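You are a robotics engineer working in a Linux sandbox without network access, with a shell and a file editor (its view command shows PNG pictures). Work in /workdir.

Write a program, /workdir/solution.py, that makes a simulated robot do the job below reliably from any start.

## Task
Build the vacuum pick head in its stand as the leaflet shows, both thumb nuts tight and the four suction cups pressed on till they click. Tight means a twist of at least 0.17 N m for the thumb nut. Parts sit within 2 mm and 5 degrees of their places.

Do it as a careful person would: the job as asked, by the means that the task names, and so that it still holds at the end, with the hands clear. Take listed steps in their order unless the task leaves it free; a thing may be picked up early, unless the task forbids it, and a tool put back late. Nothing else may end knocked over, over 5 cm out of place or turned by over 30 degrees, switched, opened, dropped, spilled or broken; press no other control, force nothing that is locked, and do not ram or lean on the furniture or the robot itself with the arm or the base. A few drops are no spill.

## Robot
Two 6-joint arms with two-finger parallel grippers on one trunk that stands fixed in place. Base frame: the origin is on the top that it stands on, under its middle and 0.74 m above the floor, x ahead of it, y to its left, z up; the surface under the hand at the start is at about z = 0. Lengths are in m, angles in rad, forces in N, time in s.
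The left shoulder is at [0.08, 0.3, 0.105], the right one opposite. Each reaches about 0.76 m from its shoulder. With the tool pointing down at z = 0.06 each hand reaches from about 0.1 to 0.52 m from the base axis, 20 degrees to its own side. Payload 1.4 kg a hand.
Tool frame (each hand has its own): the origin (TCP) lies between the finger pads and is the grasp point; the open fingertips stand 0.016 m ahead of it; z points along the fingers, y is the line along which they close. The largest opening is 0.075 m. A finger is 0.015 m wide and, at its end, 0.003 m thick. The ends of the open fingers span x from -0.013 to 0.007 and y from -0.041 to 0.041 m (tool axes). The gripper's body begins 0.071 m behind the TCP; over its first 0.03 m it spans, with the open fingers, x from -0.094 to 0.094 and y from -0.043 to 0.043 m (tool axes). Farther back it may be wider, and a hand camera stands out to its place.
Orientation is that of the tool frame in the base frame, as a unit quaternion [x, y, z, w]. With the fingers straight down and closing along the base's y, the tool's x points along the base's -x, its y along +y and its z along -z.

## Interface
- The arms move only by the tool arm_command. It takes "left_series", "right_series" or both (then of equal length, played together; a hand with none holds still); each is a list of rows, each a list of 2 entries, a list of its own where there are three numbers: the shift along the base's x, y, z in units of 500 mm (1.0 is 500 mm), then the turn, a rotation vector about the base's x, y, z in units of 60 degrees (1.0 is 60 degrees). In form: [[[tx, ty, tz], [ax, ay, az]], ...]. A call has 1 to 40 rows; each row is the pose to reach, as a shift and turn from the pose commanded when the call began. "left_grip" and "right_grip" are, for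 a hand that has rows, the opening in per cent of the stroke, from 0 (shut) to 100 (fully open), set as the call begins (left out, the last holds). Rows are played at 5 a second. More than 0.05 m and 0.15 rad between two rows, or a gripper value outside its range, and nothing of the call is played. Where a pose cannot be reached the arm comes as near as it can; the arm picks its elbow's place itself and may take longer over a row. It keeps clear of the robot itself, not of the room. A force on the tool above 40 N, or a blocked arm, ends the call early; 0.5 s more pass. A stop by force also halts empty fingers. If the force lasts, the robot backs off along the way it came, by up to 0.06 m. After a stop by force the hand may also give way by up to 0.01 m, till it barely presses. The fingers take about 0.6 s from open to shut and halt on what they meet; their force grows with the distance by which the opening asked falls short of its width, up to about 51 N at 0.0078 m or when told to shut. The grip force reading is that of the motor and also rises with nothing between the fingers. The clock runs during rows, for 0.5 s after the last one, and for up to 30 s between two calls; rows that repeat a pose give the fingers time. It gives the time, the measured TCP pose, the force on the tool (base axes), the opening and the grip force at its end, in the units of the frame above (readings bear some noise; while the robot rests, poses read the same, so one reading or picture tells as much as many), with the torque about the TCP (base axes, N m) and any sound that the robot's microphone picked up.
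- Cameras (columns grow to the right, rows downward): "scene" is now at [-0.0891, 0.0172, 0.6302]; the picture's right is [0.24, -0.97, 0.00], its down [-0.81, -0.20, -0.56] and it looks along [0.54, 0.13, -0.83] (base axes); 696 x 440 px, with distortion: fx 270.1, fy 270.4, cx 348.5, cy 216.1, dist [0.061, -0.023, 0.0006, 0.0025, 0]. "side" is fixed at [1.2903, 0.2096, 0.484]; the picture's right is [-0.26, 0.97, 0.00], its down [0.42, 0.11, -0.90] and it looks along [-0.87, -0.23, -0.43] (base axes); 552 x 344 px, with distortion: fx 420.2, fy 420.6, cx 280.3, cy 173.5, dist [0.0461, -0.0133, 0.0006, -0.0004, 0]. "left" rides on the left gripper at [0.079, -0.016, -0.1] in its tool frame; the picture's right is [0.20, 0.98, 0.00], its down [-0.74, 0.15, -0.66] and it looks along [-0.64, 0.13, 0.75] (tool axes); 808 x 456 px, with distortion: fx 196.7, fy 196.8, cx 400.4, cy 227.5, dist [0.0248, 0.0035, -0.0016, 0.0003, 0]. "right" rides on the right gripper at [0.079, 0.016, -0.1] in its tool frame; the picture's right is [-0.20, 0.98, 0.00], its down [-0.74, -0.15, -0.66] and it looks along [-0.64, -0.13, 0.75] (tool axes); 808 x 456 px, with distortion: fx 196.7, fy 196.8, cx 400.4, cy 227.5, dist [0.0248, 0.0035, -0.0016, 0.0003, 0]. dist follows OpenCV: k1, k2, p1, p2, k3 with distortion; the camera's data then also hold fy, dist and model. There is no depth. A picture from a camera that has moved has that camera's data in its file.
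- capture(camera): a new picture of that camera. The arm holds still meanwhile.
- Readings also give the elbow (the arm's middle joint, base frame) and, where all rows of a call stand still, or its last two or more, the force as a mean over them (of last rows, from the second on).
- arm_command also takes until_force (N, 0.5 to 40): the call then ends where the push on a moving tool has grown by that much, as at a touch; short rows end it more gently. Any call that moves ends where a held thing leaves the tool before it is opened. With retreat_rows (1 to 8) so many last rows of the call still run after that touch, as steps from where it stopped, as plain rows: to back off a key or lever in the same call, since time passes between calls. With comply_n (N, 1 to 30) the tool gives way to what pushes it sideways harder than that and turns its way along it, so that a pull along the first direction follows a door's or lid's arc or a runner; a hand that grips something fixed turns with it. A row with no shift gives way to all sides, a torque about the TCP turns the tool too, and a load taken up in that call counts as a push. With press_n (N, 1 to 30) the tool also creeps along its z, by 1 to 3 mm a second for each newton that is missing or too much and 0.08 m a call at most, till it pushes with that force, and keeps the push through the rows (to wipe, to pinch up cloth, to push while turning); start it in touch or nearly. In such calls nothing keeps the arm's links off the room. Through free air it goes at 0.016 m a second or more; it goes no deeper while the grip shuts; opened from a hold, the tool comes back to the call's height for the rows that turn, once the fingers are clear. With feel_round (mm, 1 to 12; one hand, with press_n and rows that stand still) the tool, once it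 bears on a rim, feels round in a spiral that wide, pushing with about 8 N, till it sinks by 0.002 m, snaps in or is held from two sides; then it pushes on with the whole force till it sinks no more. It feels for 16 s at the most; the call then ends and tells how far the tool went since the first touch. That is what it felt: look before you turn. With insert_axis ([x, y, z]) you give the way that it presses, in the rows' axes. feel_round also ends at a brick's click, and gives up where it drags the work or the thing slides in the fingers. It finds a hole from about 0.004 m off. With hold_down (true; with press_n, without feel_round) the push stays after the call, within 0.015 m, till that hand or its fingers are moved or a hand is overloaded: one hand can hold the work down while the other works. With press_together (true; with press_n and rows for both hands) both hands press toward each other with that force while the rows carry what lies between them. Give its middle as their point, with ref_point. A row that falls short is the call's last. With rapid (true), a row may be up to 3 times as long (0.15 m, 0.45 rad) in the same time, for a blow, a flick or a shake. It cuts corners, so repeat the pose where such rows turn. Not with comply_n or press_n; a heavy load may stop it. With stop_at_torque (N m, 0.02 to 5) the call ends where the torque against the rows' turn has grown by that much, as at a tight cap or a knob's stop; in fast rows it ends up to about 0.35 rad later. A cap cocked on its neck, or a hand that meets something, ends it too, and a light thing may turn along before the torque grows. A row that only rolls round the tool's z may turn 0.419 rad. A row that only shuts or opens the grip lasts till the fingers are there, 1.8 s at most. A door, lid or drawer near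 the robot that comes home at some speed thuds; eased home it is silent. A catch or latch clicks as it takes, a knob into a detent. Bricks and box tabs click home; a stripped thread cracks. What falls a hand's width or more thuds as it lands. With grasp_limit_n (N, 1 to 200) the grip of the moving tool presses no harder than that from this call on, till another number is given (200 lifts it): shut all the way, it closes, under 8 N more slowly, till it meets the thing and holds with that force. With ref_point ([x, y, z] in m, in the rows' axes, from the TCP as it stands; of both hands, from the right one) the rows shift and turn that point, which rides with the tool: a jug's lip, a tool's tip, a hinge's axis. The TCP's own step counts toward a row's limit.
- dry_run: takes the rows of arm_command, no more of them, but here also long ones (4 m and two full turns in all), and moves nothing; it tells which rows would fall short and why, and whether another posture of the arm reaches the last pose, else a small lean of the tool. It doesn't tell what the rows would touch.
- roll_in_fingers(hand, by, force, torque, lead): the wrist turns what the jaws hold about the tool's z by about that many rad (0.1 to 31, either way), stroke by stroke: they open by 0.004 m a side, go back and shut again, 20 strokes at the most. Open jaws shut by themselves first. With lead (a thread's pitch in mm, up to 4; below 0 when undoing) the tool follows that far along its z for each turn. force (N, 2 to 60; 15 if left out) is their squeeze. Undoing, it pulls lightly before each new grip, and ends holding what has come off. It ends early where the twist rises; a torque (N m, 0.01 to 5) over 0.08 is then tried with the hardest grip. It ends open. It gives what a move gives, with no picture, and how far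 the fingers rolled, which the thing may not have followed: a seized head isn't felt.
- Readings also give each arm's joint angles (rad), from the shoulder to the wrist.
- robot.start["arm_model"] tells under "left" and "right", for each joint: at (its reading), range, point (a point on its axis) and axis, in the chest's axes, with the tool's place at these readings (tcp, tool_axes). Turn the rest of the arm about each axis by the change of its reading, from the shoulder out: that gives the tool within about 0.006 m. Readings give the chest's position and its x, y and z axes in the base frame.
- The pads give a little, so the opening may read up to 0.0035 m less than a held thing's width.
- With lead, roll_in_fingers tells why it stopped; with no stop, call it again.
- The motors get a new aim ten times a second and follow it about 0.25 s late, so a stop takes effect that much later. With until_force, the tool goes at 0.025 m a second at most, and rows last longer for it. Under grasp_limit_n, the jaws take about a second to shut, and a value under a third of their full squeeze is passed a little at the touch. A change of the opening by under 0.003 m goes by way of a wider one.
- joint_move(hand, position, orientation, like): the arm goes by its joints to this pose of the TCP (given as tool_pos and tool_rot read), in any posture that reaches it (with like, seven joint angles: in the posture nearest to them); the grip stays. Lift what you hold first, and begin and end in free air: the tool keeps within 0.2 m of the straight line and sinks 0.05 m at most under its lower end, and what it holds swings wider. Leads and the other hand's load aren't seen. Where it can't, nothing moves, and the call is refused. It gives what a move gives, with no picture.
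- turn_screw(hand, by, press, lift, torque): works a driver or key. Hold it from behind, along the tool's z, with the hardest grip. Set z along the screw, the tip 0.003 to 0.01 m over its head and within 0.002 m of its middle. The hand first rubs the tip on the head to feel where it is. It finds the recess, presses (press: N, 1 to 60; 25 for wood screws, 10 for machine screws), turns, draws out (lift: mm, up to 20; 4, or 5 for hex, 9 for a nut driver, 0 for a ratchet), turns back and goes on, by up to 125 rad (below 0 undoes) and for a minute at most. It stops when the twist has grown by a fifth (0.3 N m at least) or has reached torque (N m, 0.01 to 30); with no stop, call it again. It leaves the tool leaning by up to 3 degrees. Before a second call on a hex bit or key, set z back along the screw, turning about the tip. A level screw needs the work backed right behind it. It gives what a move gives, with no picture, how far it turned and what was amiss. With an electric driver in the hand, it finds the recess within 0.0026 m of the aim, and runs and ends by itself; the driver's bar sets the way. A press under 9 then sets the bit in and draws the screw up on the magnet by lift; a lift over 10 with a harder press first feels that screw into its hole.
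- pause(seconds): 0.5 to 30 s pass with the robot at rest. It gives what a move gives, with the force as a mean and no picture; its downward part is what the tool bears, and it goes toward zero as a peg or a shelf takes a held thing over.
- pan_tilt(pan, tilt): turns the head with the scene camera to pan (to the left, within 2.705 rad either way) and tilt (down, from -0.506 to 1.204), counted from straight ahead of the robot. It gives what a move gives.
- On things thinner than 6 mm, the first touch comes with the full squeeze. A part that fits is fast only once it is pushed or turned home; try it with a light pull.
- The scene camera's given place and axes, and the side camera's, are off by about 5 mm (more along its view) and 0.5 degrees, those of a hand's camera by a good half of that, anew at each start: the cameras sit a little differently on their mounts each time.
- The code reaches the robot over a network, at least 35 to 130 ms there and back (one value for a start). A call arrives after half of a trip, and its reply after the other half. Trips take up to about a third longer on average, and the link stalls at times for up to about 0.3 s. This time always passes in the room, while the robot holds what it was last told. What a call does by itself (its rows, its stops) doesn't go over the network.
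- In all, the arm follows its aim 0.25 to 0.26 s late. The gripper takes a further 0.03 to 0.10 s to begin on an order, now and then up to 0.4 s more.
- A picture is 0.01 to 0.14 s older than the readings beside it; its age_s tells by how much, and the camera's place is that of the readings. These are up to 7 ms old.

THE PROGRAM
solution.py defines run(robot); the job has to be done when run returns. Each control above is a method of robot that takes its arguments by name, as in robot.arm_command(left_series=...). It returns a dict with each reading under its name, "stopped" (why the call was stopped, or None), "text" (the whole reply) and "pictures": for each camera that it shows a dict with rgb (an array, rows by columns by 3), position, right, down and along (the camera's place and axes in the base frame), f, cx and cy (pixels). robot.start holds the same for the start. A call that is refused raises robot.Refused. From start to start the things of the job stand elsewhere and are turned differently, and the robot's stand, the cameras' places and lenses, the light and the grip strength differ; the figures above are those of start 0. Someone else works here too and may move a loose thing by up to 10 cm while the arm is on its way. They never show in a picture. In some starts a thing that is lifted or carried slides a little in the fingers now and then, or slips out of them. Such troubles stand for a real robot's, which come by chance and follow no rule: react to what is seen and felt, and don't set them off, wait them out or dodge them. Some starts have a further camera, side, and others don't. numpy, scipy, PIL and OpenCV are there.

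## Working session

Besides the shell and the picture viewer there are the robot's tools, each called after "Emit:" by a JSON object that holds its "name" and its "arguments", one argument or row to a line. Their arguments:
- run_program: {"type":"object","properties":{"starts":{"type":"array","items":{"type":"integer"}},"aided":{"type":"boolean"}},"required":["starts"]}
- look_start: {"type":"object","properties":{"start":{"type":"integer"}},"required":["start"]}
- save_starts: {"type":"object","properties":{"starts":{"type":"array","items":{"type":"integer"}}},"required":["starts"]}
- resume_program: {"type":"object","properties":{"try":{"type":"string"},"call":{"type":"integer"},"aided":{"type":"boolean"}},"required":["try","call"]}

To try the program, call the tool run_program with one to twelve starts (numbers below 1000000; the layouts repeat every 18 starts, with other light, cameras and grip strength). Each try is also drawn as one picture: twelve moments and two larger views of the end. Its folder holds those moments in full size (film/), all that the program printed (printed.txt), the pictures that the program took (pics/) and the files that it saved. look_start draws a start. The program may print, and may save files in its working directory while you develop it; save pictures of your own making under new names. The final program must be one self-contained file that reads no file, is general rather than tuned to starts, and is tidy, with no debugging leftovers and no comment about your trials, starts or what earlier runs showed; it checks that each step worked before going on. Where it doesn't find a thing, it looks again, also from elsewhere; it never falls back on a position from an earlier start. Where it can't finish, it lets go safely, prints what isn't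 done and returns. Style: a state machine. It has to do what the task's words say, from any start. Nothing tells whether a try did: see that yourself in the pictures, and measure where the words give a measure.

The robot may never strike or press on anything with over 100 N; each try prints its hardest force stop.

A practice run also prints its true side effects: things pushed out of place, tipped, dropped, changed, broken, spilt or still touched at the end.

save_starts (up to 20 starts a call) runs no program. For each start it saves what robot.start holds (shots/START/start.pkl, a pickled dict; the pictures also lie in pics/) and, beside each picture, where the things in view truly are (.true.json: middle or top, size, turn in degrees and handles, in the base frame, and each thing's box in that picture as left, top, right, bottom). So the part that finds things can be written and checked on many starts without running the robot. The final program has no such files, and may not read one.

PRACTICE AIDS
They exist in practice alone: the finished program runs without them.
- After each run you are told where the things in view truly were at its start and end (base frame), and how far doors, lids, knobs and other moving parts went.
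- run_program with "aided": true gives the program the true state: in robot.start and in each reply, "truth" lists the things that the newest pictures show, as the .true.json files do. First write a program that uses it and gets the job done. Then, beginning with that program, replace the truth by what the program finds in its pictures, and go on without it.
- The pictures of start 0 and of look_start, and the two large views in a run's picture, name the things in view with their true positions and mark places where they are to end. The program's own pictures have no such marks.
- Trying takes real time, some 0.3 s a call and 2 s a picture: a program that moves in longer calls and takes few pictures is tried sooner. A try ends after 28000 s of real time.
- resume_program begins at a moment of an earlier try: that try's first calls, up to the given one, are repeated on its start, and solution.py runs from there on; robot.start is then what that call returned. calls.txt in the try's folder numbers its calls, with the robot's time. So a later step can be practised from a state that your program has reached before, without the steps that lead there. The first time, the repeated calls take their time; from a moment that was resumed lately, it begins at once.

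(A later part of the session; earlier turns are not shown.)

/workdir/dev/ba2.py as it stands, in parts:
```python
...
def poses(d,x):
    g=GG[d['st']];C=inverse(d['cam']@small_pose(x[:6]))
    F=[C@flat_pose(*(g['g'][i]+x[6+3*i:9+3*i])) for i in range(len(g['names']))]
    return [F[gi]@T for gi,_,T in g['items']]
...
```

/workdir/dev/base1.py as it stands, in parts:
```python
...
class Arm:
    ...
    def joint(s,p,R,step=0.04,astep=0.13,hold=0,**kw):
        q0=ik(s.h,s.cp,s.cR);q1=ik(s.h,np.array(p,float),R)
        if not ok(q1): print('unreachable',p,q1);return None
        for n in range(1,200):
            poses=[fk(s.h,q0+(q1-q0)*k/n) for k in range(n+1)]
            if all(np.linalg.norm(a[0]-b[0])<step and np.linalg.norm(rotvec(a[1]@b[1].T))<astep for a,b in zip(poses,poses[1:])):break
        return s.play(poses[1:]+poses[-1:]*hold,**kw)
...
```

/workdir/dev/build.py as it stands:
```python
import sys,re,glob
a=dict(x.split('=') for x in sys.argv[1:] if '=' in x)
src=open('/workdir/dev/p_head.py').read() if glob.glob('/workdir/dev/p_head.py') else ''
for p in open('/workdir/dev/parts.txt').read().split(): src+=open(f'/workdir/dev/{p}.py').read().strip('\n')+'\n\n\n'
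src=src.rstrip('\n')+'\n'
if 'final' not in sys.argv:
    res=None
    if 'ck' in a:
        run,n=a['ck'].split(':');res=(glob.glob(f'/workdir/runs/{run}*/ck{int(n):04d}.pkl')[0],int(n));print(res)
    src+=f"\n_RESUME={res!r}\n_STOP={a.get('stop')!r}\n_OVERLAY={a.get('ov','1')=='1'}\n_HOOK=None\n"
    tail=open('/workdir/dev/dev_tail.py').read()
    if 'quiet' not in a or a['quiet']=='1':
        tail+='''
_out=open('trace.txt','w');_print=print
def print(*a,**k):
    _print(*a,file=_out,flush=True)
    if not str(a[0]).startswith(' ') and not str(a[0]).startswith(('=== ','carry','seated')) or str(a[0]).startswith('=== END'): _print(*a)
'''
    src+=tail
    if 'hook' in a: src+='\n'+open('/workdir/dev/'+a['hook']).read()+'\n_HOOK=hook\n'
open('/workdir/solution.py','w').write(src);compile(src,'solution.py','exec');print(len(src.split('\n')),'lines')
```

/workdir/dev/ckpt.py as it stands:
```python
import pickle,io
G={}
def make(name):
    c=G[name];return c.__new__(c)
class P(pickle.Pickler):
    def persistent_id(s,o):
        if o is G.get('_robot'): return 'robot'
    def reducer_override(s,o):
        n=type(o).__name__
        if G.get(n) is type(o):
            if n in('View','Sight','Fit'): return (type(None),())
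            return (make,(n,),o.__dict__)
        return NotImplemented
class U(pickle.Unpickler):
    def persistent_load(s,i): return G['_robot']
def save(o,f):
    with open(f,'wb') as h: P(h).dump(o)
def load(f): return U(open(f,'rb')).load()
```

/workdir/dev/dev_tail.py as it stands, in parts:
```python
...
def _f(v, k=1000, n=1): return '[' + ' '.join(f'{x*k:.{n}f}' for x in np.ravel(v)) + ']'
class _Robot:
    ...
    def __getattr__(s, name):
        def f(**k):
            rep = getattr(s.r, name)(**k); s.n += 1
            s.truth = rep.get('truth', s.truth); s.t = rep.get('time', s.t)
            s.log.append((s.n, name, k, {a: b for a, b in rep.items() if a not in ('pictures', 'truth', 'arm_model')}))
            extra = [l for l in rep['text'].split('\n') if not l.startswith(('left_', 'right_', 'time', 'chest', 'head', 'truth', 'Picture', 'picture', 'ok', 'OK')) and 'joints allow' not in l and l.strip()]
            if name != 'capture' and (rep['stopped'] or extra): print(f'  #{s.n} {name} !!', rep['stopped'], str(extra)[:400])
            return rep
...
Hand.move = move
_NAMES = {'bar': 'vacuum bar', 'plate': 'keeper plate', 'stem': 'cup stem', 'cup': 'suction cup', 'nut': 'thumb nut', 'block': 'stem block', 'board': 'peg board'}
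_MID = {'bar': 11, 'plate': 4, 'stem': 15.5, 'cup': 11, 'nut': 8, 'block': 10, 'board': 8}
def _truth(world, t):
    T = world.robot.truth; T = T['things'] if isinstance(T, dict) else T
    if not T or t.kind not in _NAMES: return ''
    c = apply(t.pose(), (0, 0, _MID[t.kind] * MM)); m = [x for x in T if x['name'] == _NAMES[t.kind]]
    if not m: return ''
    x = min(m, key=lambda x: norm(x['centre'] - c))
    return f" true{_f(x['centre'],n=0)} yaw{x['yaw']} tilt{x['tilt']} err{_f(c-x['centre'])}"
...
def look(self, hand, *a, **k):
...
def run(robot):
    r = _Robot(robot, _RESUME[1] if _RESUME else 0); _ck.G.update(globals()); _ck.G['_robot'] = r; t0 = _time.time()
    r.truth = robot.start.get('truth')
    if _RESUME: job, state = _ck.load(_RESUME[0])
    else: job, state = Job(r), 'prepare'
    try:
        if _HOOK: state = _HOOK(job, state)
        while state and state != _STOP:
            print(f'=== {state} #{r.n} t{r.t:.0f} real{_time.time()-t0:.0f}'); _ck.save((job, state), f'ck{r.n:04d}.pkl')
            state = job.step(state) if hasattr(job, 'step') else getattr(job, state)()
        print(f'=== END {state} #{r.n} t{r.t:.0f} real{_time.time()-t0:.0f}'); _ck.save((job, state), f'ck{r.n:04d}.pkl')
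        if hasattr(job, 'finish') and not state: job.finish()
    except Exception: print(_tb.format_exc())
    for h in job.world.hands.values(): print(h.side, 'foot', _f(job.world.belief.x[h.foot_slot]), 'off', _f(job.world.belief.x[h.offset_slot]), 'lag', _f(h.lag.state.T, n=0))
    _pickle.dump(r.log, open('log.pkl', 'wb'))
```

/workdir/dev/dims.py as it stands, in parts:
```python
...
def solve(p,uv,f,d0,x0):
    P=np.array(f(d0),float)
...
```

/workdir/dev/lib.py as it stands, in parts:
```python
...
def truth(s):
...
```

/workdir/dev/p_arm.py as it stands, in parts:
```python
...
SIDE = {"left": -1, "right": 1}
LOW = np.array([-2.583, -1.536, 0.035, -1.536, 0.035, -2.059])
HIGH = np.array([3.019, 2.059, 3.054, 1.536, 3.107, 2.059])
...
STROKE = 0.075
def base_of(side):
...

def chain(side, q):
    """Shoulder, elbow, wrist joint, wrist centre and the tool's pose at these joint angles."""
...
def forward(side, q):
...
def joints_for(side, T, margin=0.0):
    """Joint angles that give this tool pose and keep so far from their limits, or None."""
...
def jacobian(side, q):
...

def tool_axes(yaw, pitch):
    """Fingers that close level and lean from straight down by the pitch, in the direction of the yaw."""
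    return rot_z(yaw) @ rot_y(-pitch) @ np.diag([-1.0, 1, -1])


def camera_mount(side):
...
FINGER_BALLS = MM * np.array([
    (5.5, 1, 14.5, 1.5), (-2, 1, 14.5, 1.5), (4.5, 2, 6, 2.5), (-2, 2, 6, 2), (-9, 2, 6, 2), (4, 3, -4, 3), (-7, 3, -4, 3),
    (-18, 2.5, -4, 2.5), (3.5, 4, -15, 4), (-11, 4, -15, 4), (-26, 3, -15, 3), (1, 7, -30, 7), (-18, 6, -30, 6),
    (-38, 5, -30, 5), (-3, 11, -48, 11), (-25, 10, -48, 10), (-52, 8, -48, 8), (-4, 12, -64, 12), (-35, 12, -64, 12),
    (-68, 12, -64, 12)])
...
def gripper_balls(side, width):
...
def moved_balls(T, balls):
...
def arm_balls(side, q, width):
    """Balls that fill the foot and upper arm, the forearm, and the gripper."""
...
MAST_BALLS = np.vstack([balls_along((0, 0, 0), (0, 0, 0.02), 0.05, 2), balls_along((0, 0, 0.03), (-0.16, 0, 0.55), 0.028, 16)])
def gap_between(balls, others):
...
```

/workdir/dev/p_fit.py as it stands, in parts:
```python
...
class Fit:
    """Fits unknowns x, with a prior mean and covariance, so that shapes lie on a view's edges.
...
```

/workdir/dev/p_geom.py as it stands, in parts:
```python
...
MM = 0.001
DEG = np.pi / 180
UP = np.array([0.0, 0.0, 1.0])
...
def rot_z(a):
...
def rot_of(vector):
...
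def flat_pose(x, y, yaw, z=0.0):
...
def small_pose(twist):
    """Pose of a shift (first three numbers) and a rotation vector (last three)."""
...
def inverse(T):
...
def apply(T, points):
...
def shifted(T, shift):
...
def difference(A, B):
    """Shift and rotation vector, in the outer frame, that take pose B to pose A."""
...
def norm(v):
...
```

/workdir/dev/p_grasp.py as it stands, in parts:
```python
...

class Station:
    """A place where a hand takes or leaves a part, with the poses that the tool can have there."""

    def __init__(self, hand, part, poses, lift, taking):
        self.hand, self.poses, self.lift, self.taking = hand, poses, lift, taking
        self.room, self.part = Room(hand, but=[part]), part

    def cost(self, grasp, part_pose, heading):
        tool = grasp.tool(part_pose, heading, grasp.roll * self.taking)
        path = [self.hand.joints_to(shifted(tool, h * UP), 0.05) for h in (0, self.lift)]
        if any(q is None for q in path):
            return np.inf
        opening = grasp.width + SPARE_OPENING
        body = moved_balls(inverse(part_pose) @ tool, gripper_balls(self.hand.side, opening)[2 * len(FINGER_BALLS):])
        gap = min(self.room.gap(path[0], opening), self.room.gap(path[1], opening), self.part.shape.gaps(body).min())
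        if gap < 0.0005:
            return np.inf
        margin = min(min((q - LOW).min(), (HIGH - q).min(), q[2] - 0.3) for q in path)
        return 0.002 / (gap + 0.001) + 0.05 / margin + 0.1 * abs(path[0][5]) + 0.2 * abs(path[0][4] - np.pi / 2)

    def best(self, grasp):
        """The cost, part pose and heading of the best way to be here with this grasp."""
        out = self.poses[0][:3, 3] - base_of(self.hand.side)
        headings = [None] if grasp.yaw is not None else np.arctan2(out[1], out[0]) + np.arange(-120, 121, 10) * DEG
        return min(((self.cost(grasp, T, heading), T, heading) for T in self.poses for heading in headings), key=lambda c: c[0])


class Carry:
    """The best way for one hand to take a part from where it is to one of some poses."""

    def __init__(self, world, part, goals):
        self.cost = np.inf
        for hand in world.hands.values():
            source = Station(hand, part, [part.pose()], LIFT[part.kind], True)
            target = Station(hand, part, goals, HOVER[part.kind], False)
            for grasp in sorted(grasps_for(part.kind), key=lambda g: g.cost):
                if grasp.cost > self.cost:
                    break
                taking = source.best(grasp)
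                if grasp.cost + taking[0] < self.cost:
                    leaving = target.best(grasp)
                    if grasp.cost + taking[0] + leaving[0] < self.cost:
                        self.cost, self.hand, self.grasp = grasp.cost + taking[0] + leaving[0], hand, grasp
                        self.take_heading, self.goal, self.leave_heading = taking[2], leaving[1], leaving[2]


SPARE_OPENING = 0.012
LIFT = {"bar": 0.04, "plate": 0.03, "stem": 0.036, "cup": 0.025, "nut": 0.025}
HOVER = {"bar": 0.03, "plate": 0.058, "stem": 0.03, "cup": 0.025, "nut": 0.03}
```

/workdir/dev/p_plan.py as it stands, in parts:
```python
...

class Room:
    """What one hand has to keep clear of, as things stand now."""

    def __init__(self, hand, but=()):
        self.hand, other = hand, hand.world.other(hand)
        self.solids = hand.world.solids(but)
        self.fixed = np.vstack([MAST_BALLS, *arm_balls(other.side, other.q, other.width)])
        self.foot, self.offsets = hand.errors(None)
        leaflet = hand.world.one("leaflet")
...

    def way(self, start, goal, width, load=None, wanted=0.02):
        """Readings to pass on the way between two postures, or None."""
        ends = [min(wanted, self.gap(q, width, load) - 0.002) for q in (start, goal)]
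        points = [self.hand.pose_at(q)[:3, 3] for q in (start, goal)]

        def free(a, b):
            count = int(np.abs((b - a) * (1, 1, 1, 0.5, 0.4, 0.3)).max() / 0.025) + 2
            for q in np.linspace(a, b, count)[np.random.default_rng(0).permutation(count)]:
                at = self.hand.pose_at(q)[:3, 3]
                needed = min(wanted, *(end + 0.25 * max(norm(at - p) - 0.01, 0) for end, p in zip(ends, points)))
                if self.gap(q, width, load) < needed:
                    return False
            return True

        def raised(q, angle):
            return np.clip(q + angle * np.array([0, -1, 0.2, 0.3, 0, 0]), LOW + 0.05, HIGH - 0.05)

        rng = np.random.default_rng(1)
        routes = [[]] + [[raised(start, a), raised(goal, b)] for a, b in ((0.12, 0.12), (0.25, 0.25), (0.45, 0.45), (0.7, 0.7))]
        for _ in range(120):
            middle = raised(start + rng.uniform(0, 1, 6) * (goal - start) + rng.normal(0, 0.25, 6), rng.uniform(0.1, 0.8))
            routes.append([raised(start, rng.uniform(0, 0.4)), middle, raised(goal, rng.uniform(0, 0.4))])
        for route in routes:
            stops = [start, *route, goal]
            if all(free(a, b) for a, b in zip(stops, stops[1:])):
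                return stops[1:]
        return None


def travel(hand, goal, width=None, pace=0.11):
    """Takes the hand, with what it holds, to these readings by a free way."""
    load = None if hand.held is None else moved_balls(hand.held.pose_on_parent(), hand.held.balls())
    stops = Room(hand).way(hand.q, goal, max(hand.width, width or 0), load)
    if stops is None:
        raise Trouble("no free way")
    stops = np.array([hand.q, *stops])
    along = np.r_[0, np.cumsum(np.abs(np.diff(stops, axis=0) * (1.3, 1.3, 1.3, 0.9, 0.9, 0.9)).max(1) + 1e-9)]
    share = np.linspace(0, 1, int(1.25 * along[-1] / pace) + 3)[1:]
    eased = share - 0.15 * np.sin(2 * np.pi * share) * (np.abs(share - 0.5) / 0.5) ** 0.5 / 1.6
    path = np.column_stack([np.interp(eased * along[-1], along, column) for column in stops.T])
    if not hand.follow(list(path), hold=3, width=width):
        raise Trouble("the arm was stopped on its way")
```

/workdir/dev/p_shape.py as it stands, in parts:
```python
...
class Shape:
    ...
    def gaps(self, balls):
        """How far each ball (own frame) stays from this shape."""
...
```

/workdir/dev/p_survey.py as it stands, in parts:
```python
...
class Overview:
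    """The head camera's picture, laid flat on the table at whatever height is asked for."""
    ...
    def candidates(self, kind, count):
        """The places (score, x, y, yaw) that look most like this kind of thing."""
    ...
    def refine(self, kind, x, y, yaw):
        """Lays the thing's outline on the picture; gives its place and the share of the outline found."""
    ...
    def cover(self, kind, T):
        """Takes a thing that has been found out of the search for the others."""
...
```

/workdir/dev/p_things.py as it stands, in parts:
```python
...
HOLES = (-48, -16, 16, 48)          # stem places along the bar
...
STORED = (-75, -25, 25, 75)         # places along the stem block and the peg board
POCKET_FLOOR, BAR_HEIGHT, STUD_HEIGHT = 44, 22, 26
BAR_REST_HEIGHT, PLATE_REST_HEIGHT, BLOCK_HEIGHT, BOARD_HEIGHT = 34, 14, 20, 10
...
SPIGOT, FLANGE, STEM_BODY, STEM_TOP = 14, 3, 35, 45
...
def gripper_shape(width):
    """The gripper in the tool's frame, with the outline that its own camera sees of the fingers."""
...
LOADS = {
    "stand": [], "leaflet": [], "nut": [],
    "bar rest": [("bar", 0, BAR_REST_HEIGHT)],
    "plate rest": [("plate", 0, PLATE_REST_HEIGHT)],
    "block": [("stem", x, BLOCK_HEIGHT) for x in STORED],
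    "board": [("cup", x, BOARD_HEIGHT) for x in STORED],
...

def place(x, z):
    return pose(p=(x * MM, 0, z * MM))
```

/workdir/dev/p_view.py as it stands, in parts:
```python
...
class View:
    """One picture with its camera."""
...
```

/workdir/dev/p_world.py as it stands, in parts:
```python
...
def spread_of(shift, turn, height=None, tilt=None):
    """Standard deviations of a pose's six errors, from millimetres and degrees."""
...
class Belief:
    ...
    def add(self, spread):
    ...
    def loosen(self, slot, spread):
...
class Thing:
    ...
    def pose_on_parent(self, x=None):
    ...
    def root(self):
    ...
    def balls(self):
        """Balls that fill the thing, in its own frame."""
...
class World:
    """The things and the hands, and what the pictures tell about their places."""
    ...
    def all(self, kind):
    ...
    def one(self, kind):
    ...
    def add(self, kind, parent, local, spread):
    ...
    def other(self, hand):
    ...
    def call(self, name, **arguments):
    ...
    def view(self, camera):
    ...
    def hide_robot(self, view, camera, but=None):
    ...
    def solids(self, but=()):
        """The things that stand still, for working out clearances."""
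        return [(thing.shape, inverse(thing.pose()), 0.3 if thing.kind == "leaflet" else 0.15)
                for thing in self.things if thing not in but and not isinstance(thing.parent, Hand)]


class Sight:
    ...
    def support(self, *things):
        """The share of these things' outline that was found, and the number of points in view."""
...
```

```bash
cd /workdir/dev; cp -r /workdir/dev /tmp/dev_backup1; cat > p_hand.py <<'E'
# ---------------------------------------------------------------- moving a hand

OFFSET_SPREAD = np.array([0.012, 0.012, 0.012, 0.03, 0.035, 0.06])      # of the motors' zeros
WANDER_SPREAD = np.array([0.0015, 0.0013, 0.0013, 0.004, 0.0025, 0.0025])   # of what changes with the posture
BACKLASH = np.array([0.002, 0, 0, 0, 0.002, 0.0025])
STIFFNESS = np.array([80.0, 80, 80, 10, 10, 10])
FRICTION = np.array([0.0048, 0.0055, 0.003, 0.0085, 0.0117, 0.0107])    # as the lag that overcomes it
LOADED_FRICTION = np.array([0.0017, 0.0017, 0.0018, 0.007, 0.007, 0.007])     # the same, for each N m
SCATTER = np.array([0.002, 0.003, 0.0045, 0.0035, 0.002, 0.002])        # of where a joint comes to rest
JOINT_SETS = [np.flatnonzero(bits) for bits in np.mgrid[(slice(2),) * 6].reshape(6, -1).T[1:]]


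class Trouble(Exception):
    """A step that didn't work."""


class Lag:
    """What has been learnt of each soft joint's bias and friction, beyond their usual values."""

    def __init__(self):
        self.state = np.zeros((6, 2))
        self.cov = np.tile(np.diag([0.003, 0.002]) ** 2, (6, 1, 1))

    def fade(self, keep):
        self.state *= keep
        self.cov = keep ** 2 * self.cov + (1 - keep ** 2) * Lag().cov

    def learn(self, joint, direction, miss):
        row, cov = np.array([1, direction]), self.cov[joint]
        gain = cov @ row / (row @ cov @ row + SCATTER[joint] ** 2)
        self.state[joint] += gain * np.clip(miss, -0.012, 0.012)
        self.cov[joint] = cov - np.outer(gain, row @ cov)


class Hand:
    """One arm: where it truly is, and moves that make up for its soft joints."""

    def __init__(self, world, side):
        self.world, self.side, belief = world, side, world.belief
        self.foot_slot = belief.add(spread_of(3, 0.1, 2, 0.9))
        self.offset_slot, self.wander_slot = belief.add(OFFSET_SPREAD), belief.add(WANDER_SPREAD)
        self.mount_slot = belief.add(spread_of(2.3, 0.25))
        self.slots = np.r_[self.foot_slot, self.offset_slot, self.wander_slot, self.mount_slot]
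        self.nominal_mount = camera_mount(side)
        self.q, self.slack = np.delete(world.reply[side + "_joint angles"], 2), np.zeros(6)
        self.aim, self.aim_known, self.lag = self.q.copy(), False, Lag()
        self.held, self.weight = None, 0.0
        self.read(world.reply)

    # Where it is.

    def read(self, reply):
        self.width, self.force = reply[self.side + "_width"], np.array(reply[self.side + "_contact_force"])
        self.moment = np.array(reply[self.side + "_moment"])
        q = np.delete(reply[self.side + "_joint angles"], 2)
        J = jacobian(self.side, q)[:3]
        miss = reply[self.side + "_tool_pos"] - forward(self.side, q)[:3, 3]
        self.set_joints(q + J.T @ np.linalg.solve(J @ J.T + 0.01 * np.eye(3), miss))

    def read_camera(self, view):
        q = joints_for(self.side, view.told @ inverse(self.nominal_mount), -0.1)
        if q is not None and np.abs(q - self.q).max() < 0.05:
            self.set_joints(q)

    def set_joints(self, q):
        step, belief = np.abs(q - self.q).max(), self.world.belief
        self.slack = np.clip(self.slack - (q - self.q), -BACKLASH, BACKLASH)
        belief.fade(self.wander_slot, np.exp(-step / 0.1), WANDER_SPREAD)
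        belief.loosen(self.offset_slot, 0.3 * WANDER_SPREAD * np.sqrt(step))
        self.lag.fade(np.exp(-step / 1.5))
        self.q = q

    def errors(self, x):
        x = self.world.belief.x if x is None else x
        base = pose(p=base_of(self.side))
        return base @ small_pose(x[self.foot_slot]) @ inverse(base), x[self.offset_slot] + x[self.wander_slot]

    def pose(self, x=None):
        foot, offsets = self.errors(x)
        return foot @ forward(self.side, self.q + self.slack + offsets)

    def pose_at(self, q):
        foot, offsets = self.errors(None)
        return foot @ forward(self.side, q + offsets)

    def joints_to(self, T, margin=0.02):
        """The readings at which the tool truly has this pose, or None."""
        foot, offsets = self.errors(None)
        q = joints_for(self.side, inverse(foot) @ T, margin - 0.1)
        if q is None or (q - offsets < LOW + margin).any() or (q - offsets > HIGH - margin).any() or q[2] < 0.3 + 2 * margin:
            return None
        return q - offsets

    def mount(self, x=None):
        return self.nominal_mount @ small_pose((self.world.belief.x if x is None else x)[self.mount_slot])

    def camera(self):
        return self.pose() @ self.mount()

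    def calibrate(self, view):
        """Finds how the camera sits on the gripper from the outline of the open fingers."""
        belief = self.world.belief
        fit = Fit(view, [gripper_shape(self.width)], lambda x: [inverse(self.mount(x))], belief.x, belief.cov,
                  active=self.mount_slot)
        if fit.support()[0] > 0.7:
            belief.x, belief.cov = fit.x, fit.cov
        return fit.support()[0] > 0.7

    def slopes(self, point, q=None):
        """How a point of the tool shifts, and the tool turns, with each joint."""
        q = (self.q if q is None else q) + self.errors(None)[1]
        J, lever = jacobian(self.side, q), forward(self.side, q)[:3, :3] @ point
        return np.vstack([J[:3] + np.cross(J[3:].T, lever).T, J[3:]])

    def miss(self, T, points):
        """How far these points of the tool are from where they would be at pose T."""
        return apply(self.pose(), points) - apply(T, points)

    # How it moves.

    def leads(self, q, effort=None):
        """How far each aim must lead its joint to bear the load and give an effort, and to overcome friction."""
        torques = np.zeros(6) if effort is None else effort.copy()
        if self.weight:
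            torques += self.weight * self.slopes(self.held.pose_on_parent()[:3, 3], q)[2]
        friction = FRICTION + LOADED_FRICTION * np.abs(torques + own_torques(self.side, q))
        return torques / STIFFNESS + self.lag.state[:, 0], friction + self.lag.state[:, 1]

    def take_command(self):
        """Makes the pose that the arm is commanded to known exactly."""
        T = forward(self.side, self.aim)
        self.world.call("joint_move", hand=self.side, position=T[:3, 3].tolist(),
                        orientation=Rotation.from_matrix(T[:3, :3]).as_quat().tolist(), like=np.insert(self.aim, 2, 0).tolist())
        self.aim_known = True

    def rows(self, aims):
        start = forward(self.side, self.aim)
        steps = [difference(forward(self.side, aim), start) for aim in aims]
        return [[(s[:3] / 0.5).tolist(), (s[3:] / (60 * DEG)).tolist()] for s in steps]

    def send(self, aims, width=None, **options):
        """Plays these aims of the joints as rows; says whether all of them were played."""
        fine, last = [], self.aim
        for aim in aims:
            aim = np.clip(aim, LOW + 0.005, HIGH - 0.005)
            aim[2] = max(aim[2], 0.27)
            step = difference(forward(self.side, aim), forward(self.side, last))
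            count = int(max(norm(step[:3]) / 0.042, norm(step[3:]) / 0.13)) + 1
            fine += list(np.linspace(last, aim, count + 1)[1:])
            last = aim
        if width is not None:
            options[self.side + "_grip"] = float(np.clip(100 * width / STROKE, 0, 100))
        for first in range(0, len(fine), 40):
            options[self.side + "_series"] = self.rows(fine[first:first + 40])
            reply = self.world.call("arm_command", **options)
            self.aim = fine[first:first + 40][-1]
            if reply["stopped"] or "out of reach" in reply["text"]:
                self.aim, self.aim_known = self.q.copy(), False
                return False
        return True

    def follow(self, path, hold=2, learn=True, effort=None, **options):
        """Leads the joints along a path of readings, each aim ahead of its joint by the friction."""
        start, last, aims = self.q, self.q + self.slack, []
        bias, friction = self.leads(self.q, effort)
        direction = np.clip((self.aim - self.q - bias) / friction, -0.8, 0.8)
        travel, slack = np.zeros(6), self.slack
        for q in path:
            step = q - last
            direction = np.clip(direction + step / 0.0005, -1, 1)
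            travel = np.where(step * travel >= 0, travel + step, step)
            slack = np.clip(slack - step, -BACKLASH, BACKLASH)
            bias, friction = self.leads(q, effort)
            aims.append(q - slack + bias + friction * direction)
            last = q
        if not self.send(aims + aims[-1:] * hold, **options):
            return False
        for j in np.flatnonzero(np.abs(travel) > 0.0015) if learn else ():
            side = np.sign(travel[j])
            miss = self.aim[j] - self.q[j] - bias[j] - friction[j] * side
            if (self.q[j] - start[j]) * side > 0.005 or miss * side > 0:
                self.lag.learn(j, side, miss)
        return True

    def line(self, T, speed=0.04):
        """Readings along the straight way to a true pose."""
        start = self.pose()
        way = difference(T, start)
        count = int(max(norm(way[:3]) / (0.2 * speed), norm(way[3:]) / 0.1)) + 1
        path = [self.joints_to(pose(rot_of(t * way[3:]) @ start[:3, :3], start[:3, 3] + t * way[:3]), 0.0)
                for t in np.linspace(0, 1, count + 1)[1:]]
        if any(q is None for q in path):
            raise Trouble("a pose is out of reach")
        return path

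    def move(self, T, speed=0.04, **options):
        return self.follow(self.line(T, speed), **options)

    def nudge(self, T, points, height=0.4, lever=0.04, **options):
        """A short move towards pose T by just those joints that bring these points of the tool nearest to their places.

        An error in height counts by the given share, and one in angle as if at the lever's end."""
        weights = np.tile([1, 1, height], len(points)) / np.sqrt(len(points))
        slopes = [self.slopes(point) for point in points]
        A = np.vstack([weights[:, None] * np.vstack([J[:3] for J in slopes]), lever * slopes[0][3:]])
        wanted = np.r_[-weights * self.miss(T, points).ravel(), lever * difference(T, self.pose())[3:]]
        scatter, options_left = ((A * SCATTER) ** 2).sum(0), []
        for joints in JOINT_SETS:
            step = np.zeros(6)
            step[joints] = np.linalg.solve(A[:, joints].T @ A[:, joints] + 0.0003 * np.eye(len(joints)), A[:, joints].T @ wanted)
            options_left.append((norm(A @ step - wanted) ** 2 + 0.6 * scatter[joints].sum(), step))
        step = min(options_left, key=lambda option: option[0])[1]
        return self.follow([self.q + self.slack + step], hold=1, **options)

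    def off(self, T, points, height=0.4):
        return np.linalg.norm(self.miss(T, points) * (1, 1, height), axis=1).max()

    def settle(self, T, points, tolerance, tries=5, height=0.4):
        """Moves in free air till these points of the tool are within the tolerance of their places at pose T."""
        for _ in range(tries):
            if self.off(T, points, height) < tolerance:
                return True
            self.nudge(T, points, height)
        return self.off(T, points, height) < tolerance

    def grip(self, width, force=200, rows=4):
        self.send([self.aim] * rows, width, grasp_limit_n=force)
E
python3 - <<'E'
s=open('p_arm.py').read()
s=s.replace('''def tool_axes(yaw''','''def own_torques(side, q):
    """Roughly what the joints bear of the arm's own weight."""
    *joints, centre, T = chain(side, q)
    out = rot_z(SIDE[side] * q[0])[:, 0]
    masses = [(joints[1], 1.1), (joints[2], 0.95), (centre, 0.4), (apply(T, (-0.04, 0, -0.1)), 0.75)]
    return np.r_[0, [-9.81 * sum(m * (p - joint) @ out for p, m in masses[k:]) for k, joint in enumerate(joints)], 0, 0]


def tool_axes(yaw''')
open('p_arm.py','w').write(s)
s=open('p_things.py').read()
s=s.replace('STUD_HEIGHT = 44,','STUD_HEIGHT = 45,').replace('44.3','POCKET_FLOOR - 0.5')
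s=s.replace('''

def place(x, z):''','''
WEIGHTS = {"bar": 4.4, "plate": 1.0, "stem": 0.3, "cup": 0.0, "nut": 0.3}      # newtons


def place(x, z):''')
open('p_things.py','w').write(s)
s=open('p_plan.py').read()
a=s.index('class Room');b=s.index('    def way(')
s=s[:a]+'''PARKED = {"left": np.array([-1.75, 0, 1.5, 1.3, np.pi / 2, 0]), "right": np.array([0, -0.7, 2.0, 1.3, np.pi / 2, 0])}
WALL_BEHIND_STAND = 0.515


class Room:
    """What one hand has to keep clear of, with the other arm where it is or else parked."""

    def __init__(self, hand, but=(), parked=False):
        world = hand.world
        self.hand, other = hand, world.other(hand)
        self.solids = world.solids(but)
        self.fixed = np.vstack([MAST_BALLS, *arm_balls(other.side, PARKED[other.side] if parked else other.q, other.width)])
        self.foot, self.offsets = hand.errors(None)
        self.wall = None
        if world.one("leaflet") and world.one("stand"):
            stand = world.one("stand").pose()
            back = stand[:3, 1] * np.sign(stand[:3, 1] @ (world.one("leaflet").pose() - stand)[:3, 3])
            self.wall = np.r_[back, 1], back @ stand[:3, 3] + WALL_BEHIND_STAND

    def gap_to_things(self, balls):
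        gap = (balls[:, 2] - balls[:, 3]).min()
        if self.wall:
            gap = min(gap, self.wall[1] - (balls @ self.wall[0]).max())
        for shape, back, size in self.solids:
            own = moved_balls(back, balls)
            near = np.linalg.norm(own[:, :3], axis=1) - own[:, 3] < size + 0.05
            if near.any():
                gap = min(gap, shape.gaps(own[near]).min() - (0.025 if size > 0.2 else 0))
        return gap

    def gap(self, q, width, load=None):
        """The least clearance at these readings; the robot's own parts and the leaflet are given more room."""
        upper, fore, gripper = (moved_balls(self.foot, b) for b in arm_balls(self.hand.side, q + self.offsets, width))
        carried = np.zeros((0, 4)) if load is None else moved_balls(self.hand.pose_at(q), load)
        moving = np.vstack([upper[5:], fore, gripper, carried])
        own = min(gap_between(np.vstack([gripper, carried]), upper), gap_between(moving, self.fixed))
        return min(self.gap_to_things(moving), 0.6 * (own - 0.022))

'''+s[b:]
s=s.replace('''    load = None if hand.held''','''    if not hand.aim_known:
        hand.take_command()
    load = None if hand.held''')
open('p_plan.py','w').write(s)
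s=open('p_world.py').read()
s=s.replace('''0.3 if thing.kind == "leaflet" else 0.15)''','''SIZES.get(thing.kind, 0.15))''')
open('p_world.py','w').write(s)
s=open('p_things.py').read()
s=s.replace('WEIGHTS =','SIZES = {"leaflet": 0.35, "stem": 0.045, "cup": 0.025, "nut": 0.02}             # metres from a thing\'s origin\nWEIGHTS =')
open('p_things.py','w').write(s)
s=open('p_grasp.py').read()
a=s.index('class Station');b=s.index('class Carry')
s=s[:a]+'''class Station:
    """A place where a hand takes or leaves a part, with the poses that the tool can have there."""

    def __init__(self, hand, part, poses, lift, taking):
        self.hand, self.poses, self.lift, self.taking = hand, poses, lift, taking
        self.room, self.part = Room(hand, but=[part], parked=True), part

    def options(self, grasp):
        """The postures in reach with this grasp, the most comfortable first."""
        out = self.poses[0][:3, 3] - base_of(self.hand.side)
        headings = [None] if grasp.yaw is not None else np.arctan2(out[1], out[0]) + np.arange(-120, 121, 10) * DEG
        options = []
        for part_pose in self.poses:
            for heading in headings:
                tool = grasp.tool(part_pose, heading, grasp.roll * self.taking)
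                low = self.hand.joints_to(tool, 0.05)
                high = None if low is None else self.hand.joints_to(shifted(tool, self.lift * UP), 0.05)
                if high is not None:
                    margin = min(min((q - LOW).min(), (HIGH - q).min()) for q in (low, high))
                    cost = 0.03 / margin + 0.4 / (min(low[2], high[2]) - 0.24) ** 2 + 0.1 * abs(low[5]) + 0.2 * abs(low[4] - np.pi / 2)
                    options.append((cost, part_pose, heading, tool, low, high))
        return sorted(options, key=lambda option: option[0])

    def best(self, grasp, limit):
        """The cost, part pose and heading of the best way to be here with this grasp."""
        best, opening = (np.inf, None, None), grasp.width + SPARE_OPENING
        for cost, part_pose, heading, tool, low, high in self.options(grasp):
            if cost > min(best[0], limit):
                break
            body = moved_balls(inverse(part_pose) @ tool, gripper_balls(self.hand.side, opening)[2 * len(FINGER_BALLS):])
            gap = min(self.room.gap(low, opening), self.part.shape.gaps(body).min())
            gap = gap if gap < 0.0005 else min(gap, self.room.gap(high, opening))
            if gap > 0.0005 and cost + 0.002 / (gap + 0.001) < best[0]:
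                best = cost + 0.002 / (gap + 0.001), part_pose, heading
        return best


'''+s[b:]
s=s.replace("source.best(grasp)","source.best(grasp, self.cost - grasp.cost)").replace("target.best(grasp)","target.best(grasp, self.cost - grasp.cost - taking[0])")
open('p_grasp.py','w').write(s)
E
cat t_plan.py
```

```text
exec(open('/workdir/dev/lib.py').read());exec(open('/workdir/dev/fake.py').read())
def show(w,part,parent,local):
    t=time.time();g=[parent.pose()@local];c=Carry(w,part,g+[g[0]@pose(rot_z(np.pi))]*(part.kind in('bar','plate')));part.put(parent,local,np.zeros(6))
    if c.cost==np.inf: return part.kind+' NONE'
    G=c.grasp;return f"{part.kind[:2]}:{c.hand.side[0]} {c.cost:.1f} p{G.pitch/DEG:.0f}"+(f" x{G.at[0]*1e3:.0f} y{G.yaw/DEG:.0f} r{G.roll/DEG:.0f}" if G.yaw is not None else '')+f'({time.time()-t:.0f}s)'
for s in map(int,sys.argv[1:]):
    w=fake_world(s);w.hands['left'].q=SWUNG_OUT.copy();w.hands['right'].q=FOLDED.copy();bar=w.one('bar');o=[show(w,bar,w.one('stand'),place(0,44))]
    holes=sorted(HOLES,key=lambda x:-norm((bar.pose()@place(x,0))[:3,3]-w.one('block').pose()[:3,3]))
    for p,x in zip(w.all('stem'),holes): o.append(show(w,p,bar,place(x,22)))
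    o.append(show(w,w.one('plate'),bar,place(0,25)))
    for p,x in zip(w.all('nut'),STUDS): o.append(show(w,p,bar,place(x,42)))
    for p,x in zip(w.all('cup'),holes): o.append(show(w,p,bar,place(x,22+36)))
    print(s,' | '.join(o),flush=True)
```

```bash
cd /workdir/dev; cat > p_job.py <<'E'
# ---------------------------------------------------------------- the job

SEARCH_ORDER = ("leaflet", "stand", "plate rest", "board", "block", "bar rest", "nut")


class Job:
    def __init__(self, robot):
        self.world = World(robot)
        self.head_slot = self.world.belief.add(spread_of(6, 0.6))

    def fold(self, hand, goal):
        count = int(np.abs(goal - hand.q).max() / 0.1) + 2
        hand.follow(list(np.linspace(hand.q, goal, count)[1:]), hold=3)

    def prepare(self):
        world = self.world
        for hand in world.hands.values():
            hand.calibrate(View(world.reply["pictures"][hand.side]) if "pictures" in world.reply and hand.side in world.reply["pictures"]
                           else world.view(hand.side))
        for hand in world.hands.values():
            hand.take_command()
            self.fold(hand, np.r_[hand.q[0], PARKED["right"][1:]])
        self.fold(world.hands["left"], PARKED["left"])
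        return "survey"

    def survey(self):
        world = self.world
        world.call("pan_tilt", pan=0.15, tilt=1.03)
        view = world.view("scene")
        world.hide_robot(view, view.told)
        overview = Overview(view, view.told)
        for kind in SEARCH_ORDER:
            found = []
            for score, *guess in overview.candidates(kind, 3):
                at, support = overview.refine(kind, *guess)
                found.append((score + support, score, support, at))
            for total, score, support, at in sorted(found, key=lambda f: -f[0])[:2 if kind == "nut" else 1]:
                print(" ", kind, round(score, 2), round(support, 2), at)
                thing = world.add(kind, None, flat_pose(*at), spread_of(9, 1.0 * (kind != "nut"), 0, 0))
                for load, along, z in LOADS[kind]:
                    world.add(load, thing, place(along, z), spread_of(0.3, 0.3 * (load in ("bar", "plate")), 0, 0))
                overview.cover(kind, flat_pose(*at))
        return "bar"

    def line_up(self, hand, goal, points, tolerance, looks=4):
        for _ in range(looks):
            self.world.look(hand)
            if hand.off(goal(), points) < tolerance:
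                return True
            hand.settle(goal(), points, 0.7 * tolerance)
        return False

    def take(self, part, carry):
        world, hand, grasp = self.world, carry.hand, carry.grasp

        def goal(height=0.0):
            return shifted(grasp.tool(part.pose(), carry.take_heading, grasp.roll), height * UP)
        travel(hand, hand.joints_to(goal(LIFT[part.kind])), grasp.width + SPARE_OPENING)
        world.belief.loosen(part.root().slot, spread_of(2, 1.0 * (part.kind != "nut"), 0, 0))
        world.look(hand)
        hand.settle(goal(LIFT[part.kind] - 0.006), [grasp.tip], 0.002, 2)
        hand.move(goal(0.001))
        self.line_up(hand, goal, [grasp.tip], 0.0012)
        hand.grip(0, GRIP[part.kind], 7)
        world.look(hand)
        local = inverse(hand.pose()) @ part.pose()
        across = local[:3, 1] * np.sign(local[1, 1]) if grasp.flat else np.array([0, 1.0, 0]) - local[1, 2] * local[:3, 2]
        R = rot_of(np.cross(across / norm(across), (0, 1, 0))) @ local[:3, :3]
        part.put(hand, pose(R, apply(local, grasp.at) * (1, 0, 1) - R @ grasp.at), np.zeros(6))
        hand.held, hand.weight = part, WEIGHTS[part.kind]
        self.loosen_hold(hand, 1.0)
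        hand.move(shifted(hand.pose(), LIFT[part.kind] * UP))
        world.look(hand)

    def loosen_hold(self, hand, amount):
        at = inverse(hand.held.pose_on_parent()) @ pose(p=(2 * MM, 0, 6 * MM))
        turned = np.cross(at[:3, 3], at[:3, :3].T).T
        A = np.block([[at[:3, :3], turned], [np.zeros((3, 3)), at[:3, :3]]]) * amount * np.r_[np.array([1, 0.3, 1]) * MM, np.array([0.5, 2, 0.5]) * DEG]
        self.world.belief.cov[np.ix_(hand.held.slot, hand.held.slot)] += A @ A.T

    def holding(self, hand, carry, part_pose):
        """The tool's pose that brings the held part to this pose."""
        local = hand.held.pose_on_parent()
        if carry.leave_heading is not None:
            y = (part_pose @ inverse(local))[:3, 1]
            part_pose = part_pose @ pose(rot_z(carry.leave_heading - np.arctan2(-y[0], y[1])))
        return part_pose @ inverse(local)

    def put(self, part, carry, parent, local, entry, points):
        world, hand = self.world, carry.hand
        if carry.leave_heading is None and (parent.pose() @ local)[:3, 0] @ carry.goal[:3, 0] < 0:
            local = local @ pose(rot_z(np.pi))

        def goal(height=0.0):
            return shifted(self.holding(hand, carry, parent.pose() @ local), height * UP)

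        def height():
            return (part.pose() - parent.pose() @ local)[2, 3]
        travel(hand, hand.joints_to(goal(HOVER[part.kind])))
        self.loosen_hold(hand, 0.5)
        world.look(hand)
        points = apply(part.pose_on_parent(), np.array(points) * MM)
        hand.move(goal(entry + 0.007))
        world.look(hand)
        hand.nudge(goal(entry + 0.004), points)
        self.line_up(hand, lambda: goal(entry + 0.003), points, 0.0009)
        force, stuck = 0, 0
        for _ in range(25):
            before = height()
            down = hand.slopes(points.mean(0))[2]
            hand.move(goal(before - 0.004), 0.02, learn=False, effort=-force * down, hold=1)
            print("   lower", force, round(height() / MM, 1))
            if height() > before - 0.001:
                force += 2
                if height() < 0.002 and force > 2 or force > 10:
                    break
        world.look(hand)
        print("  depth", round(height() / MM, 1))
        hand.weight = 0.0
        hand.follow([hand.q + hand.slack], hold=0, learn=False)
        hand.grip(hand.width + SPARE_OPENING, 200)
        part.put(parent, local, spread_of(1.5, 1, 3, 2))
        hand.held = None
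        world.look(hand)
        hand.move(shifted(hand.pose(), HOVER[part.kind] * UP))
        world.look(hand)
        print("seated", part.kind, world.belief.x[part.slot] * 1000, _truth(world, part))
        part.put(parent, local, spread_of(0.3, 0.15, 0.1, 0.1))

    def transfer(self, part, parent, local, entry, points):
        goals = [parent.pose() @ local]
        carry = Carry(self.world, part, goals + [goals[0] @ pose(rot_z(np.pi))] * (part.kind in ("bar", "plate")))
        g = carry.grasp
        print("carry", part.kind, carry.hand.side, round(carry.cost, 2), g.at, round(g.pitch / DEG), g.yaw, g.roll, carry.take_heading, carry.leave_heading)
        other = self.world.other(carry.hand)
        if np.abs(other.q - PARKED[other.side]).max() > 0.3:
            travel(other, PARKED[other.side])
        self.take(part, carry)
        self.put(part, carry, parent, local, entry, points)

    def bar(self):
        self.transfer(self.world.one("bar"), self.world.one("stand"), place(0, POCKET_FLOOR), 0.010, [(-90, 0, 0), (90, 0, 0)])
        return "stem"

    def stem(self):
        bar = self.world.one("bar")
        stems = [s for s in self.world.all("stem") if s.parent is not bar]
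        holes = sorted(HOLES, key=lambda x: -norm((bar.pose() @ place(x, 0))[:3, 3] - self.world.one("block").pose()[:3, 3]))
        self.transfer(stems[0], bar, place(holes[4 - len(stems)], BAR_HEIGHT), SPIGOT * MM, [(0, 0, -SPIGOT)])
        return "stem" if len(stems) > 1 else "plate"

    def plate(self):
        self.transfer(self.world.one("plate"), self.world.one("bar"), place(0, BAR_HEIGHT + FLANGE), 0.042, [(-60, 0, 0), (60, 0, 0)])
        return None


GRIP = {"bar": 200, "plate": 200, "stem": 30, "cup": 25, "nut": 30}


def run(robot):
    job, state = Job(robot), "prepare"
    while state:
        state = getattr(job, state)()
E
sed -i "s/w.hands\['left'\].q=SWUNG_OUT.copy();w.hands\['right'\].q=FOLDED.copy();//" t_plan.py
python3 - <<'E'
s=open('/workdir/dev/dev_tail.py').read()
s=s.replace("'ok', 'OK'))","'ok', 'OK', 'stops so far'))")
s=s.replace("_NAMES = {","""_nudge = Hand.nudge
def nudge(self, T, points, *a, **o):
    b = self.miss(T, points); ok = _nudge(self, T, points, *a, **o)
    print(f'      nudge{_f(b)} -> {_f(self.miss(T, points))} {_f(difference(self.pose(), T)[3:],1/DEG)}'); return ok
Hand.nudge = nudge
_NAMES = {""")
s=s.replace("    for h in job.world.hands.values(): print(h.side,","    for h in job.world.hands.values(): print(' ', h.side,")
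open('/workdir/dev/dev_tail.py','w').write(s)
E
(python3 t_plan.py 9 3 11 &  python3 t_plan.py 0 7 17; wait); python3 build.py
```

```text
9 ba:l 0.8 p10 x0 y0 r0(0s) | st:r 1.1 p25(2s) | st:r 1.0 p25(2s) | st:r 1.0 p20(2s) | st:r 0.9 p15(2s) | pl:l 1.2 p10 x0 y180 r0(1s) | nu:l 1.2 p10(3s) | nu:r 1.3 p5(2s) | cu:r 1.4 p25(3s) | cu:r 1.3 p25(2s) | cu:r 1.2 p20(2s) | cu:r 1.2 p15(2s)
0 ba:l 4.5 p65 x88 y150 r0(0s) | st:l 1.5 p50(2s) | st:l 1.4 p45(2s) | st:l 1.3 p45(2s) | st:l 1.3 p40(2s) | pl:l 4.1 p55 x0 y180 r-20(2s) | nu:l 2.1 p50(2s) | nu:l 1.4 p30(3s) | cu:l 1.6 p55(3s) | cu:l 1.5 p50(3s) | cu:l 1.5 p45(3s) | cu:l 1.4 p40(3s)
3 ba:l 2.0 p50 x0 y180 r0(0s) | st:l 1.0 p20(1s) | st:l 1.1 p30(2s) | st:l 1.1 p30(2s) | st:l 1.1 p30(2s) | pl:l 2.0 p40 x0 y180 r0(1s) | nu:l 1.4 p20(2s) | nu:l 1.1 p10(2s) | cu:l 1.1 p20(3s) | cu:l 1.2 p20(3s) | cu:l 1.2 p15(3s) | cu:l 1.1 p10(3s)
7 ba:l 3.1 p55 x0 y180 r0(0s) | st:l 0.9 p20(1s) | st:l 0.9 p15(2s) | st:l 0.9 p10(2s) | st:l 0.9 p10(2s) | pl:l 1.8 p45 x0 y180 r0(1s) | nu:l 1.6 p0(2s) | nu:l 1.6 p-5(1s) | cu:l 1.0 p10(2s) | cu:l 1.0 p10(3s) | cu:l 1.0 p10(2s) | cu:l 1.2 p10(3s)
17 ba:l 4.4 p65 x88 y120 r0(0s) | st:l 1.0 p20(1s) | st:l 1.1 p30(2s) | st:l 1.1 p30(2s) | st:l 1.1 p30(2s) | pl:l 1.5 p15 x0 y180 r0(1s) | nu:l 1.3 p20(3s) | nu:l 1.1 p10(2s) | cu:l 1.1 p20(3s) | cu:l 1.2 p20(3s) | cu:l 1.2 p15(3s) | cu:l 1.2 p10(3s)
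11 ba:l 4.5 p70 x88 y165 r0(1s) | st:l 1.3 p40(2s) | st:l 1.2 p35(2s) | st:l 1.1 p30(2s) | st:l 1.2 p20(2s) | pl:l 2.4 p55 x0 y180 r0(1s) | nu:l 1.9 p45(2s) | nu:l 1.2 p15(3s) | cu:l 1.4 p45(3s) | cu:l 1.4 p40(4s) | cu:l 1.3 p35(3s) | cu:l 1.2 p25(3s)
1569 lines
```

Emit:
{"name": "run_program", "arguments": {
  "starts": [9,3,11],
  "aided": true
}}

```text
start 9: the program ran to its end; ended at 371 s after 204 calls; force stops 0; side effects: none; picture: runs/011_start9/film.png
truly, at the start (base frame, m): vacuum bar middle [0.377, 0.284, 0.045], turned -91.0 degrees; keeper plate middle [0.233, 0.31, 0.018], turned -93.0 degrees; cup stem middle [0.298, -0.146, 0.036], turned -81.0 degrees; cup stem middle [0.306, -0.196, 0.036], turned -81.0 degrees; cup stem middle [0.315, -0.245, 0.036], turned -81.0 degrees; cup stem middle [0.323, -0.294, 0.036], turned -81.0 degrees; suction cup middle [0.23, -0.203, 0.021], turned -101.0 degrees; suction cup middle [0.221, -0.252, 0.021], turned -101.0 degrees; suction cup middle [0.211, -0.301, 0.021], turned -101.0 degrees; suction cup middle [0.202, -0.35, 0.021], turned -101.0 degrees; thumb nut middle [0.136, -0.106, 0.008], turned 31.0 degrees; thumb nut middle [0.03, -0.183, 0.008], turned 2.0 degrees; bar rest middle [0.377, 0.284, 0.017], turned -91.0 degrees; stem block middle [0.31, -0.22, 0.01], turned -81.0 degrees; plate rest middle [0.233, 0.31, 0.007], turned -93.0 degrees; peg board middle [0.216, -0.277, 0.008], turned -101.0 degrees
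truly, at the end (base frame, m): vacuum bar middle [0.195, 0.07, 0.056], turned 90.0 degrees; keeper plate middle [0.194, 0.07, 0.075], turned 90.0 degrees; cup stem middle [0.195, 0.022, 0.083], turned -26.0 degrees; cup stem middle [0.195, 0.054, 0.083], turned -24.0 degrees; cup stem middle [0.195, 0.086, 0.083], turned -22.0 degrees; cup stem middle [0.195, 0.118, 0.083], turned -11.0 degrees; suction cup middle [0.23, -0.203, 0.021], turned -101.0 degrees; suction cup middle [0.221, -0.252, 0.021], turned -101.0 degrees; suction cup middle [0.211, -0.301, 0.021], turned -101.0 degrees; suction cup middle [0.202, -0.35, 0.021], turned -101.0 degrees; thumb nut middle [0.136, -0.106, 0.008], turned 31.0 degrees; thumb nut middle [0.03, -0.183, 0.008], turned 2.0 degrees; peg board middle [0.216, -0.277, 0.008], turned -101.0 degrees; stem block middle [0.31, -0.22, 0.01], turned -81.0 degrees; plate rest middle [0.233, 0.31, 0.007], turned -93.0 degrees; bar rest middle [0.378, 0.284, 0.017], turned -91.0 degrees
=== END None #204 t370 real570

start 3: the program ran to its end; ended at 340 s after 228 calls; force stops 0; side effects: none; picture: runs/011_start3/film.png
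truly, at the start (base frame, m): vacuum bar middle [0.654, 0.398, 0.045], turned -149.0 degrees; keeper plate middle [0.521, 0.525, 0.018], turned -113.0 degrees; cup stem middle [0.388, 0.082, 0.036], turned -118.0 degrees; cup stem middle [0.365, 0.038, 0.036], turned -118.0 degrees; cup stem middle [0.341, -0.006, 0.036], turned -118.0 degrees; cup stem middle [0.318, -0.051, 0.036], turned -118.0 degrees; suction cup middle [0.27, 0.085, 0.021], turned -141.0 degrees; suction cup middle [0.231, 0.053, 0.021], turned -141.0 degrees; suction cup middle [0.193, 0.021, 0.021], turned -141.0 degrees; suction cup middle [0.154, -0.01, 0.021], turned -141.0 degrees; thumb nut middle [0.13, 0.152, 0.008], turned -64.0 degrees; thumb nut middle [0.048, 0.134, 0.008], turned -30.0 degrees; plate rest middle [0.521, 0.525, 0.007], turned -113.0 degrees; bar rest middle [0.654, 0.398, 0.017], turned -149.0 degrees; stem block middle [0.353, 0.016, 0.01], turned -118.0 degrees; leaflet middle [0.639, 0.064, 0.133], turned -135.0 degrees
truly, at the end (base frame, m): vacuum bar middle [0.399, 0.265, 0.056], turned -135.0 degrees; keeper plate middle [0.4, 0.265, 0.075], turned -135.0 degrees; cup stem middle [0.366, 0.231, 0.083], turned -106.0 degrees; cup stem middle [0.388, 0.253, 0.083], turned -84.0 degrees; cup stem middle [0.411, 0.276, 0.083], turned -75.0 degrees; cup stem middle [0.433, 0.298, 0.083], turned -63.0 degrees; suction cup middle [0.27, 0.085, 0.021], turned -141.0 degrees; suction cup middle [0.231, 0.053, 0.021], turned -141.0 degrees; suction cup middle [0.193, 0.021, 0.021], turned -141.0 degrees; suction cup middle [0.154, -0.01, 0.021], turned -141.0 degrees; thumb nut middle [0.13, 0.152, 0.008], turned -64.0 degrees; thumb nut middle [0.048,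 0.134, 0.008], turned -30.0 degrees; stem block middle [0.354, 0.016, 0.01], turned -117.0 degrees; leaflet middle [0.639, 0.064, 0.133], turned -135.0 degrees; bar rest middle [0.654, 0.398, 0.017], turned -149.0 degrees; peg board middle [0.212, 0.037, 0.008], turned -141.0 degrees
=== END None #228 t340 real564

start 11: the program ran to its end; ended at 405 s after 278 calls; force stops 1, the hardest at 42 N; side effects: none; picture: runs/011_start11/film.png
truly, at the start (base frame, m): vacuum bar middle [0.739, 0.022, 0.045], turned 144.0 degrees; keeper plate middle [0.694, 0.201, 0.018], turned 148.0 degrees; cup stem middle [0.209, -0.094, 0.036], turned 174.0 degrees; cup stem middle [0.16, -0.089, 0.036], turned 174.0 degrees; cup stem middle [0.11, -0.084, 0.036], turned 174.0 degrees; cup stem middle [0.06, -0.079, 0.036], turned 174.0 degrees; suction cup middle [0.333, -0.004, 0.021], turned 156.0 degrees; suction cup middle [0.288, 0.017, 0.021], turned 156.0 degrees; suction cup middle [0.242, 0.037, 0.021], turned 156.0 degrees; suction cup middle [0.197, 0.058, 0.021], turned 156.0 degrees; thumb nut middle [0.223, 0.239, 0.008], turned -129.0 degrees; thumb nut middle [0.11, 0.071, 0.008], turned -122.0 degrees; leaflet middle [0.528, -0.225, 0.133], turned -177.0 degrees; peg board middle [0.265, 0.027, 0.008], turned 156.0 degrees; plate rest middle [0.694, 0.201, 0.007], turned 148.0 degrees; stem block middle [0.135, -0.086, 0.01], turned 174.0 degrees
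truly, at the end (base frame, m): vacuum bar middle [0.411, 0.03, 0.02], turned 175.0 degrees; keeper plate middle [0.475, 0.112, 0.067], turned -180.0 degrees; cup stem middle [0.527, 0.109, 0.038], turned -139.0 degrees; cup stem middle [0.493, 0.111, 0.038], turned -133.0 degrees; cup stem middle [0.462, 0.111, 0.038], turned -128.0 degrees; cup stem middle [0.425, 0.113, 0.038], turned -103.0 degrees; suction cup middle [0.317, -0.041, 0.021], turned 144.0 degrees; suction cup middle [0.276, -0.048, 0.011], turned 153.0 degrees; suction cup middle [0.237, 0.019, 0.021], turned 144.0 degrees; suction cup middle [0.197, 0.048, 0.021], turned 144.0 degrees; thumb nut middle [0.223, 0.239, 0.008], turned -129.0 degrees; thumb nut middle [0.11, 0.071, 0.008], turned -122.0 degrees; peg board middle [0.257, 0.004, 0.008], turned 144.0 degrees; plate rest middle [0.694, 0.201, 0.007], turned 148.0 degrees; stem block middle [0.135, -0.086, 0.01], turned 174.0 degrees; bar rest middle [0.739, 0.022, 0.017], turned 144.0 degrees
=== END None #278 t405 real615
```

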